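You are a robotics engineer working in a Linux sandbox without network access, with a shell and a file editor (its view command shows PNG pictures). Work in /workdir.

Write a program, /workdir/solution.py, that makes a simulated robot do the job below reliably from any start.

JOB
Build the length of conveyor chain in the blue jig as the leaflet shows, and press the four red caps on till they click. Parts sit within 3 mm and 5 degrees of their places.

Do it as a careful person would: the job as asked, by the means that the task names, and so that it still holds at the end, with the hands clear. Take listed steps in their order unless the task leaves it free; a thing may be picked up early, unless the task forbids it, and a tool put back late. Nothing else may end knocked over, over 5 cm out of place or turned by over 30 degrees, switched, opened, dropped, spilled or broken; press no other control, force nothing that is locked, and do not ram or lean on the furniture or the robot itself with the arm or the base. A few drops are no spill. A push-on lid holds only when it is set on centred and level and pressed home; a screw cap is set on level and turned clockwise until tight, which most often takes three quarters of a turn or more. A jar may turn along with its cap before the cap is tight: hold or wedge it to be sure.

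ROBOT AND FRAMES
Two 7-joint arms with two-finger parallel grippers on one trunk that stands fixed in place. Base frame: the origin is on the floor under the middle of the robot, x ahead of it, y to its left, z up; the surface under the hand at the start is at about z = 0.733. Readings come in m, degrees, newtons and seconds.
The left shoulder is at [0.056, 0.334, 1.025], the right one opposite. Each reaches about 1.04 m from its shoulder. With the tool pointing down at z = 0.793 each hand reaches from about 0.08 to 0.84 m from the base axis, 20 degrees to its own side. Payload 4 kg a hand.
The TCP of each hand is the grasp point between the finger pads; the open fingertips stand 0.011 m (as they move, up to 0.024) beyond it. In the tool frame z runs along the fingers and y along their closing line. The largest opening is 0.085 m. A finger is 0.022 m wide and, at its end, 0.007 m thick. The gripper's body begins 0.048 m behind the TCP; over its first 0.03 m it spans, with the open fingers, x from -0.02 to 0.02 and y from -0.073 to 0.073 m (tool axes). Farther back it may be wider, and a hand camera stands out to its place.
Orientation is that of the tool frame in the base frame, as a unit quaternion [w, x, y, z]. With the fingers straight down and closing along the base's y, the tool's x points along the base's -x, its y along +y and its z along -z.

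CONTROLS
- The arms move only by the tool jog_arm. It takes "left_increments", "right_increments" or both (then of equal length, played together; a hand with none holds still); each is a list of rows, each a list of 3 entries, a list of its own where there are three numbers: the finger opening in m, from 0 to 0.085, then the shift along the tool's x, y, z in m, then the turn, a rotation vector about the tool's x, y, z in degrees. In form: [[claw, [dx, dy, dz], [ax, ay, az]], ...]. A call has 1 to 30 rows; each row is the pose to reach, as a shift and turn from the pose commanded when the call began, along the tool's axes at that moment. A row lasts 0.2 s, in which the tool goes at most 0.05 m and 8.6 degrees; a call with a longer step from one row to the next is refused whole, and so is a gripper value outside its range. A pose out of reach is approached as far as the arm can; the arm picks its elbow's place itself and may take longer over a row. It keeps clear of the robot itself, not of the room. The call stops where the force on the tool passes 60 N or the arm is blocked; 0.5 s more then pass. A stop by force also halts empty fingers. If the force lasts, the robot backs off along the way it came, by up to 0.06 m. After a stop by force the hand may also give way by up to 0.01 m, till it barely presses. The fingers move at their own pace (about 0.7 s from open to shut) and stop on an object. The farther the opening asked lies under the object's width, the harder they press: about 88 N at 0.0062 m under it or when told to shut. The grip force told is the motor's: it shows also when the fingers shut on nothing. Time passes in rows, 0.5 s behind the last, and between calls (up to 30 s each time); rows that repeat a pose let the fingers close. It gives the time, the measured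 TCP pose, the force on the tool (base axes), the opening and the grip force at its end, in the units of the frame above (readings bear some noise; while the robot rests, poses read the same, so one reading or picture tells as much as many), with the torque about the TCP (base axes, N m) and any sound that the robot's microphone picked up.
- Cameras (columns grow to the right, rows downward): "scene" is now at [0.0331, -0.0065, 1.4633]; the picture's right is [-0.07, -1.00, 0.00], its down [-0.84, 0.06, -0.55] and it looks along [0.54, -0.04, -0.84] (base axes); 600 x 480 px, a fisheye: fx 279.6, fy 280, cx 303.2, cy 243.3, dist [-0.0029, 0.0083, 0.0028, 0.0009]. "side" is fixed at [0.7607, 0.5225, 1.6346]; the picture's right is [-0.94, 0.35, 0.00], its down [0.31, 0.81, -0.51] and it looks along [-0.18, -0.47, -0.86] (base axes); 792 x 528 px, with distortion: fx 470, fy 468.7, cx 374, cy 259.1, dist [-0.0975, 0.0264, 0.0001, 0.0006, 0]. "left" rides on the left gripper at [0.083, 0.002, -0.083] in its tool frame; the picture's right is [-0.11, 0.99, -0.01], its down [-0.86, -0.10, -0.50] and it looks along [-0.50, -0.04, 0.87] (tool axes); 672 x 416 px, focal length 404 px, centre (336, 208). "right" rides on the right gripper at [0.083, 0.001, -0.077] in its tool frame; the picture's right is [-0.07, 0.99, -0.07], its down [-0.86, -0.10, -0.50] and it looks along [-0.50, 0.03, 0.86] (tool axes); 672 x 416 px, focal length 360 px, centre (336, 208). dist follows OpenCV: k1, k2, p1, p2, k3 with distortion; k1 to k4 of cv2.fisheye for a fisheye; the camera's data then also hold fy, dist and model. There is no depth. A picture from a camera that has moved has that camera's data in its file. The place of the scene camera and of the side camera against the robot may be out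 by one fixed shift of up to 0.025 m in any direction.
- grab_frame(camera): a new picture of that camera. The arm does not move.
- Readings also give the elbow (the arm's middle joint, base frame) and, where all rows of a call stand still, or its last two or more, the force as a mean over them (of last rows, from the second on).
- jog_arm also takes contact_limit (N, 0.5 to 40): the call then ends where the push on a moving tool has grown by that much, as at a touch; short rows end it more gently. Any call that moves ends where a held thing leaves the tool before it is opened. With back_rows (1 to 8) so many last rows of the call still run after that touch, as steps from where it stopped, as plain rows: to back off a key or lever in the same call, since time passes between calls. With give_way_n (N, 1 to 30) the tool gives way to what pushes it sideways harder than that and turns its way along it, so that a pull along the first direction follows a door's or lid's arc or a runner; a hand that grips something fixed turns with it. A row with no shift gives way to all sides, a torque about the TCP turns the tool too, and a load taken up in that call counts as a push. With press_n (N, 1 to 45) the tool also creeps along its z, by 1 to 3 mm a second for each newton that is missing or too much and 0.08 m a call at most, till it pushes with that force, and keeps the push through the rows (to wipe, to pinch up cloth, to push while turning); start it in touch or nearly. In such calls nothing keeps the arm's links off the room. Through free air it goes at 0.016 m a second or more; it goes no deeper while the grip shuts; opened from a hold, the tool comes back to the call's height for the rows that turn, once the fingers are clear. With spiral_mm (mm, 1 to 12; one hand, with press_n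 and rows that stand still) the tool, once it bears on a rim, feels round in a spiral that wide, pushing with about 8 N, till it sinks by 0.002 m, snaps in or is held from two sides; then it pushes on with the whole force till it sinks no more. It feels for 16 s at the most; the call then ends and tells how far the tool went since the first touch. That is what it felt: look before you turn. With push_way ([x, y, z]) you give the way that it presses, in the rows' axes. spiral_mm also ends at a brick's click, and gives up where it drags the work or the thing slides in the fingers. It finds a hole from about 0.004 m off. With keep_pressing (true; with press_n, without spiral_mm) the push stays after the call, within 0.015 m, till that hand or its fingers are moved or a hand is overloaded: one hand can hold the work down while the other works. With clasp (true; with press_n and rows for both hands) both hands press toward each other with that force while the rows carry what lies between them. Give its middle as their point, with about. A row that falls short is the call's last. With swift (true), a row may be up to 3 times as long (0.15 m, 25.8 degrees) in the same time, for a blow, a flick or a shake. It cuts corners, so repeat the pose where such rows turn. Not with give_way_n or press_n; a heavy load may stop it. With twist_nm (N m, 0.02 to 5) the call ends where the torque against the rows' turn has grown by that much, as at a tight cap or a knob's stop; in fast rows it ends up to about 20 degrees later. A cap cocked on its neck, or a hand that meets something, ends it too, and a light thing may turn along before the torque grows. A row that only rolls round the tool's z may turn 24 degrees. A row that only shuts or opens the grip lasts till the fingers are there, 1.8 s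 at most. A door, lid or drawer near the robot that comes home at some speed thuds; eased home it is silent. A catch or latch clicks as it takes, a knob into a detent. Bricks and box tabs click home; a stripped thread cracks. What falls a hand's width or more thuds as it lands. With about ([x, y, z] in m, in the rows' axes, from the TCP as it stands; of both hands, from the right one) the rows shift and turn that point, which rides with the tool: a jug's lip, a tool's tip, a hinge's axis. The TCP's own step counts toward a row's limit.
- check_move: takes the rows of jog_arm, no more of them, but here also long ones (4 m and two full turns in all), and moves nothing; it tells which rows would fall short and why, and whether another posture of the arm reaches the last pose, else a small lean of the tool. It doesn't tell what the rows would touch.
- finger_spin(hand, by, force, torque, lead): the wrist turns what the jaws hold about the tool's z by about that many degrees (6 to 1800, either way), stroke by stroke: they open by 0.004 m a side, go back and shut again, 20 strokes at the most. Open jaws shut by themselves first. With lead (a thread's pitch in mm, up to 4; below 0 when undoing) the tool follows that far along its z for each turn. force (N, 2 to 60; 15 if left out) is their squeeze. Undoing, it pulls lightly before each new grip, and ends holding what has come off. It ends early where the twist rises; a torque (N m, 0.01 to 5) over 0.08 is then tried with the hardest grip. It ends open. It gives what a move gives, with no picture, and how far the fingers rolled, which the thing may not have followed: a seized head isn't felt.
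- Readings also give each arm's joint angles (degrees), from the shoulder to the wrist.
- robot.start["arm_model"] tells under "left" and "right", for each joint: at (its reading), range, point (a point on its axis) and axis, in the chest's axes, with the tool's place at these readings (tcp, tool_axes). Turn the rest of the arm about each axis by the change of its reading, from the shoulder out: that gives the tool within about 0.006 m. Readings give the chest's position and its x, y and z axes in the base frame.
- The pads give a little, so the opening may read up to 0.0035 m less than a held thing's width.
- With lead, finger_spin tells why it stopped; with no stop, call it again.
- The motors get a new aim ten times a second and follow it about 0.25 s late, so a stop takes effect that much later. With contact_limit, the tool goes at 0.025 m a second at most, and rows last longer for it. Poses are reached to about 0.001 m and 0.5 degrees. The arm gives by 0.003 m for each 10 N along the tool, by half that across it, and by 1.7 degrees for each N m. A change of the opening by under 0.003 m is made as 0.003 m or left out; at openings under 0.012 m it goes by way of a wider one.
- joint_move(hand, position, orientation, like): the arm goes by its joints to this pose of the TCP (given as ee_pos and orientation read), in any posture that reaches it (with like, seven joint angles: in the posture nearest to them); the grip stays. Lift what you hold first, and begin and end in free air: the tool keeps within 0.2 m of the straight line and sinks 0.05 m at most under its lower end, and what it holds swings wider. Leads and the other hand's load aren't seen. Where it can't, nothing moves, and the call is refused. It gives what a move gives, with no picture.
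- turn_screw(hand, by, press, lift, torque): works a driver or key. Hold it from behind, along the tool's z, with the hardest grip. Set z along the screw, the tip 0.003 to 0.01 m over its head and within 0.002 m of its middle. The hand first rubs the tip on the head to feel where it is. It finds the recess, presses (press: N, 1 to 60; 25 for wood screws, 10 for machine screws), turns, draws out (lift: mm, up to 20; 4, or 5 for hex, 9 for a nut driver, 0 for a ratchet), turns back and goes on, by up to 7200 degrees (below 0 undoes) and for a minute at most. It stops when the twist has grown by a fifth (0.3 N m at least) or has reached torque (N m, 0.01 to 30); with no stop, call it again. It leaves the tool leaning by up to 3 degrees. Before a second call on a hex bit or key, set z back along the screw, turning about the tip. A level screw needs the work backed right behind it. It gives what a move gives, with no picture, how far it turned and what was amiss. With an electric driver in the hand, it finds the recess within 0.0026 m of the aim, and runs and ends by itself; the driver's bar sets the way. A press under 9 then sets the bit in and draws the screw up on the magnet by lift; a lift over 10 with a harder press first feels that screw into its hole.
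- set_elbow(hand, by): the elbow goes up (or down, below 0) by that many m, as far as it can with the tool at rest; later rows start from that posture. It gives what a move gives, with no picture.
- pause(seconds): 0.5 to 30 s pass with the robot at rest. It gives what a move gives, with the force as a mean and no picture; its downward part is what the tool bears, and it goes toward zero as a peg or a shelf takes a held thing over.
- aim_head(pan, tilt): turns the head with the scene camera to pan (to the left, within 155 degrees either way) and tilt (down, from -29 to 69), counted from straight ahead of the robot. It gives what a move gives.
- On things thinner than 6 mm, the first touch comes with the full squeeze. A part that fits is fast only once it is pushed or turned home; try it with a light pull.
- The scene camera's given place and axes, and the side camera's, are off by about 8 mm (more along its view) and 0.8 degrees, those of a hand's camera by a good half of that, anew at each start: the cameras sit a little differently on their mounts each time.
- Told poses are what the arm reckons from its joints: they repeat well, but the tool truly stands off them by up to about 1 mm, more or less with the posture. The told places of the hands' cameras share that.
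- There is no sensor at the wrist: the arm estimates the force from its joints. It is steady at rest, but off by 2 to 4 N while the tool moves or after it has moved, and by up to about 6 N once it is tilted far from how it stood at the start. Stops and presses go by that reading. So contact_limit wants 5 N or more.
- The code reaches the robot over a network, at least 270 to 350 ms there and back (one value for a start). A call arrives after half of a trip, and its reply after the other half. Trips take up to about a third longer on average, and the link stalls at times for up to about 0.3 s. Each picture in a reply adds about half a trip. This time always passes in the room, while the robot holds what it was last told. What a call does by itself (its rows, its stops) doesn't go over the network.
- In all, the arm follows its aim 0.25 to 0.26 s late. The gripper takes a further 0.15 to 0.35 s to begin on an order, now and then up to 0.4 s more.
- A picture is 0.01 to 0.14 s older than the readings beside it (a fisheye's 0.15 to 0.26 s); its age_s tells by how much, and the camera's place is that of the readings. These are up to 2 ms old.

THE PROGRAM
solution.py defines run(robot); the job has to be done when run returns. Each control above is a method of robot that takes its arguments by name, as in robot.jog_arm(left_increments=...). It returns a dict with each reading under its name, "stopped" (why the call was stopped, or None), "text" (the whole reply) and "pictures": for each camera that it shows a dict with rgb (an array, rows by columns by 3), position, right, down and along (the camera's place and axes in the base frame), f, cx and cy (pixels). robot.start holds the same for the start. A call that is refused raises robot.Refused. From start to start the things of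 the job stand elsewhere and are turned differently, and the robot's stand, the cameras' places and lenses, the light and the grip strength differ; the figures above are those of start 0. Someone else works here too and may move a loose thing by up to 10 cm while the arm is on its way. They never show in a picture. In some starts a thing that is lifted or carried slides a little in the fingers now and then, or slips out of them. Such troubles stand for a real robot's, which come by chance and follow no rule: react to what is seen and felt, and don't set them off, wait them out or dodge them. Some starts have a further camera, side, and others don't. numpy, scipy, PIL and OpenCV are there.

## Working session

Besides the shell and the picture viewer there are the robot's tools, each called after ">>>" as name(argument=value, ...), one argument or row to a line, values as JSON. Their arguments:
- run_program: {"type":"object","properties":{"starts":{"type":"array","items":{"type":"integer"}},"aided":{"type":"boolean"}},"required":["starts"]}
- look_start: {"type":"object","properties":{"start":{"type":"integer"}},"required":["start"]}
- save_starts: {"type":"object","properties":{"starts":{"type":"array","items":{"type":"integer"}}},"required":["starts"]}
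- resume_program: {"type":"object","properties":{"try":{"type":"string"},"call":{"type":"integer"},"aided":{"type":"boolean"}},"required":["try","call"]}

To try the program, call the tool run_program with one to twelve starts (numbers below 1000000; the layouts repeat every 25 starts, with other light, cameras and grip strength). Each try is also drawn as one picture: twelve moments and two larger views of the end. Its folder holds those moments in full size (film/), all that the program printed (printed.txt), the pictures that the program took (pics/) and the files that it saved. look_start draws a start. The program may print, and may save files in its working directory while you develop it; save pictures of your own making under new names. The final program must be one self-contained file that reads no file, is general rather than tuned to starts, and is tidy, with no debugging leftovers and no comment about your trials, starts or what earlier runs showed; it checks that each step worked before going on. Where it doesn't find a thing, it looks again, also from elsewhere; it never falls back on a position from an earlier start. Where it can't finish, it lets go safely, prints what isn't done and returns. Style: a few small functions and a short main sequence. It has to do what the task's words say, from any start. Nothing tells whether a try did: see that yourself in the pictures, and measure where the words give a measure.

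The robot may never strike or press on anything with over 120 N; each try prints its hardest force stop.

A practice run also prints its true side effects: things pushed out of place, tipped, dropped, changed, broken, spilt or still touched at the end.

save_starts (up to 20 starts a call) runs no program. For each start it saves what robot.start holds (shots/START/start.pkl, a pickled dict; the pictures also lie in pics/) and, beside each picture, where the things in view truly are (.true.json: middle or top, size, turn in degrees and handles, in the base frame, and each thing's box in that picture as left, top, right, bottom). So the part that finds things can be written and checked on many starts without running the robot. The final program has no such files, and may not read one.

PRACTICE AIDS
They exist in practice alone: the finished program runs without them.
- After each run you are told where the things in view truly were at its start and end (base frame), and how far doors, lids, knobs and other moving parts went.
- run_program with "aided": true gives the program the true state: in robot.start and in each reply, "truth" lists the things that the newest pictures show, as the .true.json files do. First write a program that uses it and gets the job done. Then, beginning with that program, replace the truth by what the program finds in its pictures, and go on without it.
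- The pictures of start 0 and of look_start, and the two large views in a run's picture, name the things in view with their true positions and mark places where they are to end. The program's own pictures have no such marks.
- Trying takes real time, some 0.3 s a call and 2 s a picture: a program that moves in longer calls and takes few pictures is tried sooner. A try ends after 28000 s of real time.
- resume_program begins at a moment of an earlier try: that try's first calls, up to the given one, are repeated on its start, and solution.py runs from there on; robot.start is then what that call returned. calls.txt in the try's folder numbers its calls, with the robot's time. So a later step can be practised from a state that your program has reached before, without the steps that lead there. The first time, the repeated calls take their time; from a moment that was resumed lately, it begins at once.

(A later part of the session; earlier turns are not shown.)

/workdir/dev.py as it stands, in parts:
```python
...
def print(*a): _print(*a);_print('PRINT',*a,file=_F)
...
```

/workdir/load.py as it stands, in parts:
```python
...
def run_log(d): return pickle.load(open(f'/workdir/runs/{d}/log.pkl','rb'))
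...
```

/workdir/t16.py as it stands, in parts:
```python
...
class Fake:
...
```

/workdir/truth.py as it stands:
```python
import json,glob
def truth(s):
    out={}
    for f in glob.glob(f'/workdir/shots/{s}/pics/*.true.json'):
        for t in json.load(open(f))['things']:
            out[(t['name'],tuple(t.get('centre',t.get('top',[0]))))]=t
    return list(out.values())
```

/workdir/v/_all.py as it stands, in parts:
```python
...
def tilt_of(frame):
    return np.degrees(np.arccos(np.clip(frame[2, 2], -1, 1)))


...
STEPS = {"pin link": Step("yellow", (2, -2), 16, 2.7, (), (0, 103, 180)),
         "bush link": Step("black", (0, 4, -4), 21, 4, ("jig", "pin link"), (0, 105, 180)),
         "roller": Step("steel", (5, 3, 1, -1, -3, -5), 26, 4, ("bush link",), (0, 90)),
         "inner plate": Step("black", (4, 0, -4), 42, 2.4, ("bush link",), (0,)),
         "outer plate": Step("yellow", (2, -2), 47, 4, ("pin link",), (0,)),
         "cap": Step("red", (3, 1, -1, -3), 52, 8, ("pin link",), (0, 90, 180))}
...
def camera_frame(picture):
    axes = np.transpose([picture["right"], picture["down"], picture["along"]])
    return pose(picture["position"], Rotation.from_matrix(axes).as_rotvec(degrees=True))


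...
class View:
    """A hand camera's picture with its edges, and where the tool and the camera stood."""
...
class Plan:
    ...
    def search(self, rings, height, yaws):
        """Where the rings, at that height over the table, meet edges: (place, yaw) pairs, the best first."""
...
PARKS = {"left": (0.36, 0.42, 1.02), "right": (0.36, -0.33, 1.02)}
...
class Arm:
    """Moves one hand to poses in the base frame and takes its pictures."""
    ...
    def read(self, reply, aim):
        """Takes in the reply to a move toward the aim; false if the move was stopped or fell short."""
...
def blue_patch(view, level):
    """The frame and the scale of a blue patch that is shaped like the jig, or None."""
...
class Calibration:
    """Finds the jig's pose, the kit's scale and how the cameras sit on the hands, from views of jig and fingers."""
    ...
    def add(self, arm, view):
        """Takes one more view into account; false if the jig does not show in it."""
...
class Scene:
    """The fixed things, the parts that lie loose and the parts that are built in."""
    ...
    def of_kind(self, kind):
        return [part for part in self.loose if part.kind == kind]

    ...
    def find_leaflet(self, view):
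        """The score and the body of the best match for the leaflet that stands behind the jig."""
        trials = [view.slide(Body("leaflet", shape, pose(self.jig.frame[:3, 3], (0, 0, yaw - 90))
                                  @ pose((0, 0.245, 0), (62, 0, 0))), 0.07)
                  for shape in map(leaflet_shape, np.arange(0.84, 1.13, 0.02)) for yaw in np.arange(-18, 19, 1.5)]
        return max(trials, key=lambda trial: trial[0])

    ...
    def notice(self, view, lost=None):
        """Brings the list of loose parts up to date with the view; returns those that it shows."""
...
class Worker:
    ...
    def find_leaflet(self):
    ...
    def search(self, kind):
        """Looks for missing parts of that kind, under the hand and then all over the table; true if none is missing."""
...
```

View /workdir/v/show.png

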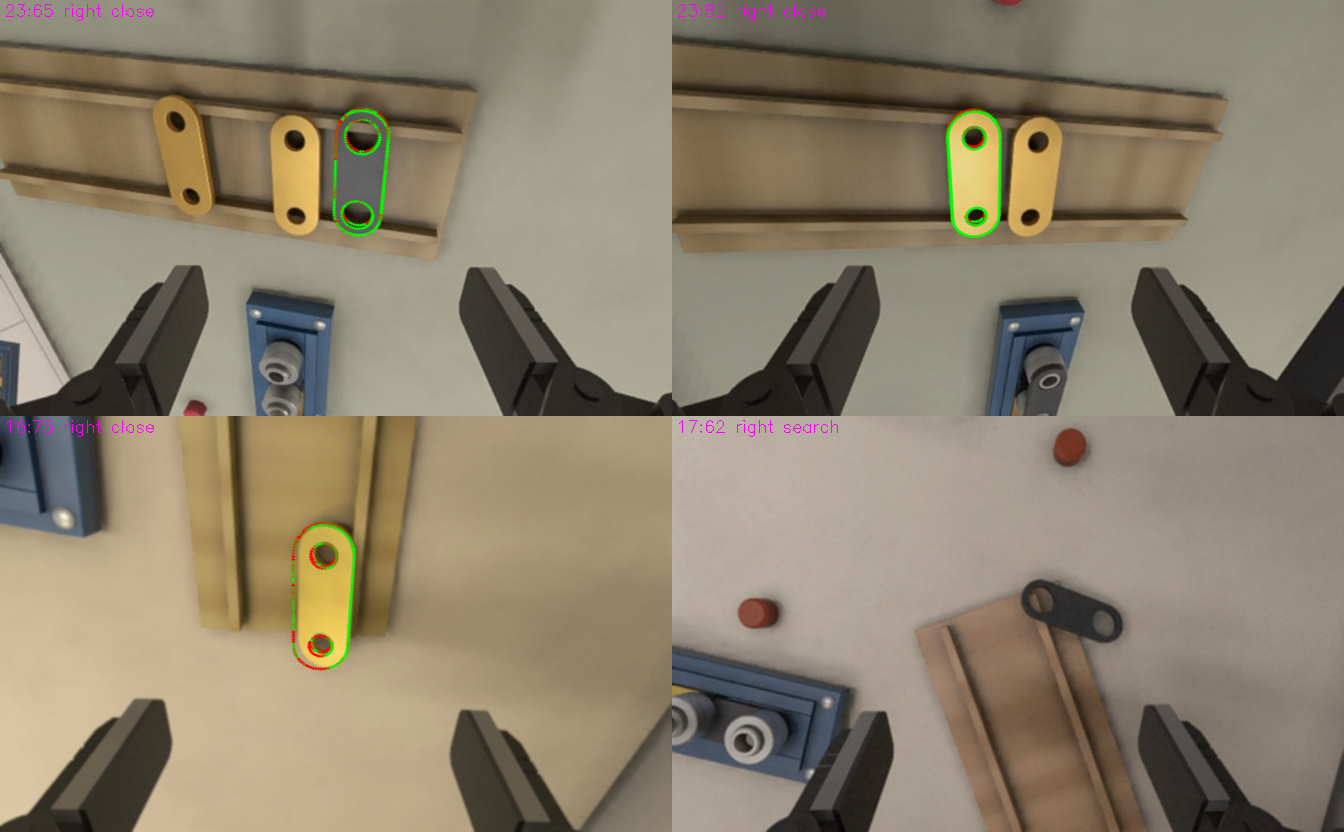

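```bash
cd /workdir && cat > land.py <<'E'
from load import *
import re
for d in sorted(glob.glob(f'runs/{sys.argv[1]}_*')):
    if not os.path.exists(d+'/log.pkl'): continue
    L=open(d+'/notes.txt').read().split('\n');G=run_log(d[5:]);o=[]
    for i,l in enumerate(L):
        if l.startswith('PRINT') and 'slipped' in l:
            kind=l.split('the ')[1].split(' slipped')[0];j=max(k for k in range(i) if L[k].startswith('close'));n0=int(L[j].split()[1][1:])
            p0=[e for e in G if e['t']=='note' and e['no']==n0][0]['bodies'][0][1][:3,3];P=[np.array(eval(re.search(r'\[.*?\]',x).group(0))) for x in L[j+1:i] if x.startswith('  ')]
            low=min(P,key=lambda p:p[2]);drop=p0+P[-1]-low
            s=next((x for x in L[i:] if x.startswith('search') and 'lacks=False' in x or x.startswith('close')),'')
            if not s.startswith('search'): o.append(f'{kind} LOST');continue
            B=[f for k,f in [e for e in G if e['t']=='note' and e['no']==int(s.split()[1][1:])][-1]['bodies']];f=min(B,key=lambda f:norm(f[:2,3]-drop[:2]))
            o.append(f'{kind} h{(P[-1]-low)[2]*1e3:.0f} d{norm(f[:2,3]-drop[:2])*1e3:.0f} t{tilt_of(f):.0f}')
    if o: print(d[5:],*o,sep=' | ')
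E
python3 land.py '01[34]'; cat > t17.py <<'E'
from load import *
import resource;resource.setrlimit(resource.RLIMIT_AS,(2500<<20,2500<<20))
from t16 import Fake
R=Fake(14);A={s:Arm(R,s) for s in PARKS};V=[]
for f in sorted(glob.glob('runs/014_start14/pics/*.png')):
    if '/000_' in f: continue
    j=json.load(open(f[:-3]+'json'));a=A[f[:-4].split('_')[-1]]
    if not V: print(j)
    p=dict(j,rgb=cv2.imread(f)[...,::-1]);V.append((a,View(p,camera_frame(p)@inv(a.told_mount),a.mount,.085)))
C=Calibration(list(A.values()),*blue_patch(V[0][1],.733))
for a,v in V[:-1]: C.add(a,v)
W=Scene(C.jig_frame,C.scale)
for a,v in V: v.mount=a.mount
W.fixed.append(W.find_leaflet(V[-1][1])[1])
for a,v in V[-1:]+V[:-1]:
    t=time.time();W.notice(v);print(round(time.time()-t,1),resource.getrusage(0).ru_maxrss>>10,end='; ')
print([len(W.of_kind(k)) for k in STEPS])
E
timeout 300 python3 t17.py 2>&1 | tail -8
```

```text
013_start12 | roller h55 d3 t0 | inner plate h83 d46 t10
013_start13 | bush link h94 d22 t0 | roller h90 d7 t0
013_start21 | roller h44 d2 t0 | roller h50 d6 t0
013_start5 | pin link h88 d24 t0 | bush link h47 d2 t0
013_start6 | roller h58 d4 t0 | outer plate h72 d7 t0
013_start7 | pin link h92 d1 t0
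013_start9 | bush link h77 d3 t0 | outer plate h82 d1 t0 | cap h66 d3 t90
014_start17 | bush link h78 d5 t0
014_start19 | inner plate h80 d2 t0
014_start20 | roller h95 d120 t0 | inner plate h83 d0 t0
014_start22 | cap LOST
014_start23 | pin link h45 d1 t0
{'position': [0.5375, -0.0433, 1.1308], 'right': [0.0766, -0.9967, -0.0252], 'down': [-0.9917, -0.0735, -0.106], 'along': [0.1039, 0.0331, -0.9941], 'f': 354.2, 'cx': 336.0, 'cy': 208.0, 'age_s': 0.044}
1.3 450; 1.6 450; 1.3 450; 0.7 450; 0.7 450; 1.4 450; 1.9 458; 1.1 464; 1.7 464; 0.6 464; 0.7 464; 0.9 464; 0.9 464; 0.9 464; [2, 3, 6, 3, 2, 4]
```

```bash
cd /workdir; cat > exp1.py <<'E'
import numpy as np
from scipy.spatial.transform import Rotation
OPEN=%s
def run(robot):
    s=robot.start;R=Rotation.from_quat(np.roll(s['right_orientation'],-1)).as_matrix();z=[0,0,0]
    o=robot.jog_arm(right_increments=[[OPEN,z,z]]);print(o['right_finger_gap'],o['right_grasp_force'])
    o=robot.jog_arm(right_increments=[[OPEN,(R[2]*.0947*k/8).tolist(),z] for k in range(1,9)]);print(o['stopped'],o['right_finger_gap'])
    for _ in range(4): robot.grab_frame(camera='right')
    robot.pause(seconds=15)
E
python3 -c "open('solution.py','w').write(open('exp1.py').read()%.0214)"
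```

```text
(no output)
```

>>> resume_program(
  try="014_start22",
  call=484,
)

```text
start 22: the program ran to its end; ended at 1278 s after 7 calls; force stops 0; side effects: chain cap1 on the floor; picture: runs/015_start22/film.png
truly, at the start (base frame, m): pin link middle [0.448, 0.055, 0.755], turned 105.0 degrees; pin link middle [0.888, 0.136, 0.755], turned 67.0 degrees; bush link middle [0.732, 0.134, 0.744], turned 80.0 degrees; bush link middle [0.628, 0.225, 0.744], turned -30.0 degrees; bush link middle [0.585, 0.033, 0.744], turned 94.0 degrees; chain roller middle [0.716, -0.198, 0.739], turned -30.0 degrees; chain roller middle [0.492, 0.144, 0.739], turned 154.0 degrees; chain roller middle [0.494, -0.286, 0.739], turned 39.0 degrees; chain roller middle [0.499, -0.152, 0.739], turned 94.0 degrees; chain roller middle [0.746, -0.144, 0.739], turned 6.0 degrees; chain roller middle [0.768, -0.406, 0.739], turned 24.0 degrees; inner plate middle [0.439, -0.381, 0.749], turned -108.0 degrees; inner plate middle [0.547, -0.42, 0.749], turned -109.0 degrees; inner plate middle [0.654, -0.461, 0.749], turned -127.0 degrees; outer plate middle [0.6, -0.442, 0.749], turned 67.0 degrees; outer plate middle [0.49, -0.405, 0.749], turned 73.0 degrees
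truly, at the end (base frame, m): pin link middle [0.612, -0.152, 0.771], turned -100.0 degrees; pin link middle [0.632, -0.048, 0.771], turned 79.0 degrees; bush link middle [0.641, 0.003, 0.766], turned 80.0 degrees; bush link middle [0.603, -0.204, 0.766], turned -100.0 degrees; bush link middle [0.622, -0.1, 0.766], turned 79.0 degrees; chain roller middle [0.627, -0.074, 0.766], turned -101.0 degrees; chain roller middle [0.646, 0.029, 0.766], turned 160.0 degrees; chain roller middle [0.608, -0.178, 0.766], turned -31.0 degrees; chain roller middle [0.617, -0.125, 0.766], turned 108.0 degrees; chain roller middle [0.637, -0.022, 0.766], turned 56.0 degrees; chain roller middle [0.598, -0.23, 0.766], turned 123.0 degrees; inner plate middle [0.603, -0.204, 0.777], turned -100.0 degrees; inner plate middle [0.623, -0.1, 0.777], turned -100.0 degrees; inner plate middle [0.641, 0.004, 0.777], turned -100.0 degrees; outer plate middle [0.631, -0.048, 0.782], turned 80.0 degrees; outer plate middle [0.613, -0.152, 0.782], turned 80.0 degrees
0.0235 16.3
stopped in row 8 (right hand): the held thing left the tool; the commanded pose is now the measured one 0.0192
```

```bash
cd /workdir && cat build.sh dev.py ed.py && wc -l src/* && cat src/a_geom.py src/b_kit.py
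```

```text
#!/bin/bash
# build.sh [extra files...] -> solution.py
cd /workdir; python3 - "$@" <<'PY'
import glob,sys
src='\n\n\n'.join(open(f).read().strip('\n') for f in sorted(glob.glob('src/[a-y]_*.py'))+sys.argv[1:])+'\n'
compile(src,'solution.py','exec');open('solution.py','w').write(src);print(src.count('\n'),'lines')
PY
# ---- development only
import pickle as _pk, time as _tm, traceback as _tb
_LOG=[];_look=Arm.look;_T0=_tm.time();_F=open('notes.txt','w',buffering=1);_PIC={};_W=[];_N=[0]
_print=print
def print(*a): _print(*a);_print('PRINT',*a,file=_F)
def _r(a,n=1): return np.round(np.asarray(a,float),n).tolist()
def note(tag,view=None,bodies=(),**k):
    out=[]
    if 'was' in k:
        d=inv(k.pop('was'))@k.pop('now');out+=['d',_r(d[:3,3]*1e3),_r(turn_of(d))]
    if 'change' in k:
        j=k.pop('jig');d=inv(j)@k.pop('change')@j;out+=['jig',_r(d[:3,3]*1e3),_r(turn_of(d),2)]
    if view is not None:
        out+=['v%d'%view.no]
        if bodies:
            s=view.support(bodies[0],bodies[1:]);out+=['sup',round(float(s.mean()),2) if len(s) else None,len(s)]
        _LOG.append(dict(t='note',tag=tag,no=view.no,tool=view.tool.copy(),mount=view.mount,bodies=[(b.kind,b.frame.copy()) for b in bodies]))
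    if tag=='=====':
        s=_W[0].scene;_LOG.append(dict(t='state',call=_N[0],k=k,loose=[(b.kind,b.frame.copy()) for b in s.loose],built=[(b.kind,b.frame.copy()) for b in s.built],fixed=[(b.kind,b.frame,b.shape.high) for b in s.fixed]))
        if not any(e['t']=='cal' for e in _LOG): _LOG.append(dict(t='cal',jig=s.jig.frame,scale=s.scale,mounts={a.side:a.mount for a in _W[0].arms}))
        _pk.dump(_LOG,open('log.pkl','wb'))
    _print(tag,*out,*[f'{a}={_r(b,2) if isinstance(b,(np.ndarray,float)) else b}' for a,b in k.items()],file=_F)
def _mylook(self):
    v=_look(self);v.no=sum(e['t']=='view' for e in _LOG)
    _LOG.append(dict(t='view',pic={a:b for a,b in _PIC.items() if a!='rgb'},side=self.side,tool=v.tool,mount=v.mount,told=self.told_mount,gap=v.gap,clock=self.reply['clock'],no=v.no))
    return v
Arm.look=_mylook
_wi=Worker.__init__
def _myinit(self,robot): _W.append(self);_wi(self,robot)
Worker.__init__=_myinit
def _wrap(robot,name):
    f=getattr(robot,name)
    def g(**k):
        try: o=f(**k)
        except robot.Refused as e: _print('  REFUSED',name,e,k if name=='joint_move' else '',file=_F);raise
        _N[0]+=1
        if name=='grab_frame': _PIC.update(o['pictures'][k['camera']]);return o
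        sd=k.get('hand') or ('left' if 'left_increments' in k else 'right' if 'right_increments' in k else _W[0].arm.side)
        ex=[l for l in o['text'].split('\n') if not l.startswith(('left_','right_','clock','chest','head','left joints','right joints'))]
        R=Rotation.from_quat(np.roll(o[sd+'_orientation'],-1)).as_matrix()
        if name!='pause' or ex: _print(' ',_N[0],name[:3],sd[0],o['clock'],_r(o[sd+'_ee_pos'],4),'H%.0f L%.0f R%.0f'%tuple(np.degrees([np.arctan2(R[0,1],-R[1,1]),np.arcsin(R[2,0]),np.arcsin(R[2,1])])),'g%.1f'%(o[sd+'_finger_gap']*1e3),'F',_r(o[sd+'_ft_force']),*(['WALL%.3f'%w] if (w:=_W[0].right.linkage.from_wall(np.array(o['right_elbow'])))<.11 else []),*[f'{a}={b}' for a,b in k.items() if a in('contact_limit','press_n','spiral_mm','give_way_n')],*ex,file=_F)
        return o
    setattr(robot,name,g)
_run=run
def run(robot):
    for n in('jog_arm','joint_move','pause','grab_frame'): _wrap(robot,n)
    try: _run(robot)
    except Exception:
        print(_tb.format_exc()[-120:]);_F.write(_tb.format_exc())
        w=_W[0];w.arm.look();w.arm.jog(raised(w.arm.aim,0.06));w.arm.look()
    finally:
        _pk.dump(_LOG,open('log.pkl','wb'));print('real',round(_tm.time()-_T0),'cpu',round(_tm.process_time()))
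def sub(path,*pairs):
    s=open(path).read()
    for a,b in zip(pairs[::2],pairs[1::2]):
        assert s.count(a)==1,(path,a,s.count(a));s=s.replace(a,b)
    open(path,'w').write(s)
def between(path,a,b,new):
    s=open(path).read();i=s.index(a);j=s.index(b,i) if b else len(s)
    open(path,'w').write(s[:i]+new+s[j:])
  168 src/a_geom.py
   90 src/b_kit.py
  246 src/c_vision.py
  216 src/d_arm.py
  231 src/e_scene.py
  120 src/f_grips.py
  310 src/g_work.py
 1381 total
"""Builds the conveyor chain in the blue jig and presses the four caps on."""
import contextlib
import copy
import functools
import itertools
import re
from collections import namedtuple

import cv2
import numpy as np
from numpy.linalg import inv, norm
from scipy.optimize import least_squares
from scipy.spatial import cKDTree
from scipy.spatial.transform import Rotation

MM = 0.001
UP = np.array([0.0, 0.0, 1.0])


class Trouble(Exception):
    """A step did not work."""


# ---------------------------------------------------------------- poses (4 x 4, metres and degrees)

def pose(place=(0, 0, 0), turn=(0, 0, 0)):
    out = np.eye(4)
    out[:3, :3] = cv2.Rodrigues(np.radians(np.asarray(turn, float)))[0]
    out[:3, 3] = place
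    return out


def apply(frame, points):
    return np.asarray(points) @ frame[:3, :3].T + frame[:3, 3]


def nudged(frame, step):
    """The frame shifted and turned about its own origin, along the parent's axes."""
    out = pose(turn=step[3:6]) @ frame
    out[:3, 3] = frame[:3, 3] + step[:3]
    return out


def raised(frame, height):
    return pose(UP * height) @ frame


def turn_of(frame):
    return Rotation.from_matrix(frame[:3, :3]).as_rotvec(degrees=True)


def yaw_of(frame):
    return np.degrees(np.arctan2(frame[1, 0], frame[0, 0]))


def tilt_of(frame):
    return np.degrees(np.arccos(np.clip(frame[2, 2], -1, 1)))


def unit(vectors):
    return vectors / (norm(vectors, axis=-1, keepdims=True) + 1e-12)


def grid(*axes):
    return np.array(list(itertools.product(*axes)), float)


# ---------------------------------------------------------------- shapes

def slab(z0, z1, r=0.0, a=0.0, b=0.0, x=0.0, y=0.0, bevel=0.0):
    """An upright prism in mm: a rectangle of half sides a, b at x, y, grown by the radius r."""
    return np.array([z0, z1, r, a, b, x, y, bevel]) * MM


def ring(z, r, a, b, x, y, spacing):
    """Points and tangents round a slab's outline at the height z."""
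    points, tangents = [], []
    corners = np.array([(a, b), (-a, b), (-a, -b), (a, -b)]) + (x, y)
    for k, (corner, following) in enumerate(zip(corners, np.roll(corners, -1, 0))):
        on_arc, on_side = (round(length / spacing) for length in (r * np.pi / 2, norm(following - corner)))
        angles = np.pi / 2 * (k + np.r_[(np.arange(on_arc) + 0.5) / max(on_arc, 1), np.ones(on_side)])
        shares = np.r_[np.zeros(on_arc), (np.arange(on_side) + 0.5) / max(on_side, 1)]
        flat = corner + np.outer(shares, following - corner) + r * np.c_[np.cos(angles), np.sin(angles)]
        points.append(np.c_[flat, np.full(len(flat), z)])
        tangents.append(np.c_[-np.sin(angles), np.cos(angles), 0 * angles])
    return np.vstack(points), np.vstack(tangents)


class Shape:
    """Slabs with round holes. Filler slabs hide and obstruct, but their edges are not looked for."""

    def __init__(self, slabs, holes=(), filler=(), scale=1.0, spacing=1.5):
        self.slabs, self.holes, self.filler = ([s * scale for s in group] for group in (slabs, holes, filler))
        self.spacing = spacing * MM * scale
        rims = []
        for z0, z1, r, a, b, x, y, bevel in self.slabs:
            rims += [(z0, r, a, b, x, y), (z1, r - bevel, a, b, x, y)] if z1 > z0 else [(z0, r, a, b, x, y)]
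            rims += [(z1 - bevel, r, a, b, x, y)] * (bevel > 0.9 * MM * scale).item()
        for z0, z1, r, a, b, x, y, bevel in self.holes:
            rims += [(z0, r, a, b, x, y), (z1, r + bevel, a, b, x, y)]
        self.points, self.tangents = map(np.vstack, zip(*(ring(*rim, self.spacing) for rim in rims)))
        z0, z1, r, a, b, x, y, _ = np.transpose(self.slabs + self.filler)
        self.low = np.min([x - a - r, y - b - r, z0], axis=1)
        self.high = np.max([x + a + r, y + b + r, z1], axis=1)
        self.radius, self.half = r[0], a[0]

    def distance(self, points, horizon):
        """Signed distance of points from the solid, cut off at the horizon."""
        out = np.full(points.shape[:-1], float(horizon))
        near = np.all((points > self.low - horizon) & (points < self.high + horizon), axis=-1)
        px, py, pz = points[near].T
        best = out[near]
        for z0, z1, r, a, b, x, y, bevel in self.slabs + self.filler:
            dx, dy = abs(px - x) - a, abs(py - y) - b
            side = np.hypot(np.maximum(dx, 0), np.maximum(dy, 0)) + np.minimum(np.maximum(dx, dy), 0) - r
            best = np.minimum(best, np.max([side, z0 - pz, pz - z1, (side + pz - z1 + bevel) * 0.707], axis=0))
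        for _, _, r, _, _, x, y, _ in self.holes:
            best = np.maximum(best, np.minimum(r - np.hypot(px - x, py - y), horizon))
        out[near] = best
        return out

    def edges(self, eye):
        """Rim points, and points where round walls turn away from the eye, with their tangents."""
        points, tangents = [self.points], [self.tangents]
        for z0, z1, r, a, b, x, y, bevel in self.slabs:
            heights = np.arange(z0 + self.spacing / 2, z1 - bevel, self.spacing)
            for cx, cy in dict.fromkeys([(a, b), (-a, b), (-a, -b), (a, -b)] if r else []):
                dx, dy = eye[0] - x - cx, eye[1] - y - cy
                for sign in (1, -1) if np.hypot(dx, dy) > r else ():
                    angle = np.arctan2(dy, dx) + sign * np.arccos(r / np.hypot(dx, dy))
                    ox, oy = r * np.cos(angle), r * np.sin(angle)
                    if ox * cx >= 0 and oy * cy >= 0:
                        points.append(np.outer(heights, UP) + (x + cx + ox, y + cy + oy, 0))
                        tangents.append(np.tile(UP, (len(heights), 1)))
        return np.vstack(points), np.vstack(tangents)


class Body:
    def __init__(self, kind, shape, frame):
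        self.kind, self.shape, self.frame = kind, shape, frame

    @property
    def middle(self):
        return apply(self.frame, (self.shape.low + self.shape.high) / 2)

    @property
    def points(self):
        return apply(self.frame, self.shape.points)

    def at(self, frame):
        return Body(self.kind, self.shape, frame)

    def distance(self, points, horizon=0.01):
        return self.shape.distance(apply(inv(self.frame), points), horizon)


def clearance(points, bodies, horizon=0.01):
    """Distance of each point from the nearest of the bodies, cut off at the horizon."""
    out = np.full(points.shape[:-1], float(horizon))
    flat = points.reshape(-1, 3)
    low, high = flat.min(0, initial=np.inf), flat.max(0, initial=-np.inf)
    for body in bodies:
        middle = body.middle
        if norm(middle - np.clip(middle, low, high)) < norm(body.shape.high - body.shape.low) / 2 + horizon:
            out = np.minimum(out, body.distance(points, horizon))
    return out


# ---------------------------------------------------------------- the kit and the hand (mm, before scaling)

HALF = 25.4  # from a link's middle to each of its posts or holes
BOTH = (1, -1)
RACK_HEIGHT = 15 * MM
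ROUGH_TABLE = 0.733
FULL_GAP = 0.085
PLAY = 0.009  # how much wider than the part the fingers come down
CARRY = 0.095  # how high over the table a part is carried
CHAIN_TOP = 66
# The leaflet's steps in order. Seats are counted in HALFs along the jig. A part that has come within `slack` of its
# height is in its pocket or on the posts of its carriers. Tilts are the ways in which it can lie on the table.
Step = namedtuple("Step", "colour seats height slack carriers tilts")
STEPS = {"pin link": Step("yellow", (2, -2), 16, 2.7, (), (0, 103, 180)),
         "bush link": Step("black", (0, 4, -4), 21, 4, ("jig", "pin link"), (0, 105, 180)),
         "roller": Step("steel", (5, 3, 1, -1, -3, -5), 26, 4, ("bush link",), (0, 90)),
         "inner plate": Step("black", (4, 0, -4), 42, 2.4, ("bush link",), (0,)),
         "outer plate": Step("yellow", (2, -2), 47, 4, ("pin link",), (0,)),
         "cap": Step("red", (3, 1, -1, -3), 52, 8, ("pin link",), (0, 90, 180))}
FINGER = Shape([slab(0.05, 1.6, 5, 5.93, 25, y=29.8), slab(1.6, 6.7, 5, 5.93, 25, y=29.8)],
               filler=[slab(7, 17, a=7.5, b=30, y=35), slab(0, 45, a=14, b=20, y=57)])


def kit_shapes(scale):
    def pair(*sizes, x=HALF, y=0.0, **more):
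        return [slab(*sizes, x=k * x, y=k * y, **more) for k in BOTH]

    plate = [slab(0.3, 4.7, 14.85, HALF)]
    jig = ([slab(0.7, 15.7, a=167.5, b=35.7), slab(15.7, 21.1, a=8.7, b=15.4)]
           + pair(15.7, 21, a=152.1, b=5.3, x=0, y=20.7) + pair(15.7, 21.1, a=30.1, b=15.4, x=122)
           + pair(21.1, 39.1, 6, x=5 * HALF, bevel=1.4)
           + pair(17.3, 17.3, 4.8, x=160, y=27) + pair(17.3, 17.3, 4.8, x=160, y=-27))
    return {"jig": Shape(jig, scale=scale, spacing=2.5),
            "pin link": Shape(plate + pair(4.7, 45.5, 5.95, bevel=1.4), scale=scale),
            "bush link": Shape(plate + pair(4.7, 25.7, 9.35, bevel=0.6), pair(0, 25.7, 6.5), scale=scale),
            "roller": Shape([slab(0.4, 16.05, 15.85, bevel=0.2)], [slab(0.4, 16.05, 10.15, bevel=0.4)], scale=scale),
            "inner plate": Shape(plate, pair(0.3, 4.7, 9.93), scale=scale),
            "outer plate": Shape(plate, pair(0.3, 4.7, 6.33), scale=scale),
            "cap": Shape([slab(0.3, 14.1, 11.35, bevel=2.3), slab(0.3, 0.3, 6.3)], scale=scale)}


def leaflet_shape(scale):
    return Shape([slab(0, 0, a=220, b=165, y=165), slab(0, 0, a=70, b=139, y=148.5),
                  slab(0, 0, a=209.3, b=46.3, y=148.5)],
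                 filler=[slab(-40, 0, a=220, b=165, y=165)], scale=scale, spacing=5)


def symmetries(shape):
    return np.array([pose(turn=(0, 0, turn)) for turn in range(0, 360, 180 if shape.half else 15)])


def laid(shape, tilt):
    """The frame of a part that rests at that tilt with its middle over the origin."""
    points = apply(pose(turn=(tilt, 0, 0)), shape.points)
    return pose((0, -points[:, 1].mean(), shape.low[2] - points[:, 2].min()), (tilt, 0, 0))


def distinct_yaws(shape, tilt, step):
    return np.arange(0, 360 if tilt % 180 else 180 if shape.half else 1, step)


def colour_of(tint):
    red, yellow, dark = tint
    if red > 0.45:
        return {"red"}
    grey = abs(red) < 0.14 and -0.33 < yellow < 0.1
    return {name for name, fits in [("yellow", yellow > 0.25 or dark < 0), ("black", grey and dark > 0.35),
                                    ("steel", grey and dark < 1)] if fits}


def fingertip(gap):
    """How far the fingertips stand beyond the TCP: the fingers swing forward on their links as they shut."""
    return np.sqrt(0.05715 ** 2 - (gap / 2 - 0.005) ** 2) - 0.032


def fingers_at(tool, gap):
    return [Body("finger", FINGER, tool @ pose(turn=(0, 0, turn)) @ pose((0, gap / 2, fingertip(gap)), (-90, 0, 0)))
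            for turn in (0, 180)]


def hand_points(gap):
    """Points that fill the fingers, the gripper's body, the camera and the wrist, in the tool's frame."""
    def box(spacing, *limits):
        return grid(*(np.linspace(low, high, round((high - low) / spacing) + 1) for low, high in limits)) * MM

    finger = np.vstack([box(6, (-11, 11), (0, 7), (-36, 0)), box(7, (-7.5, 7.5), (15, 15), (-36, -7)),
                        box(10, (-15, 15), (0, 30), (-65, -42))]) + (0, gap / 2, fingertip(gap))
    return np.vstack([finger, finger * (1, -1, 1), box(14, (-20, 20), (-70, 70), (-76, -48)),
                      box(22, (-42, 42), (-45, 45), (-140, -80)), box(22, (60, 108), (-24, 24), (-110, -66)),
                      box(45, (-48, 85), (-48, 48), (-190, -150)), box(48, (-48, 48), (-48, 48), (-330, -230))])
```

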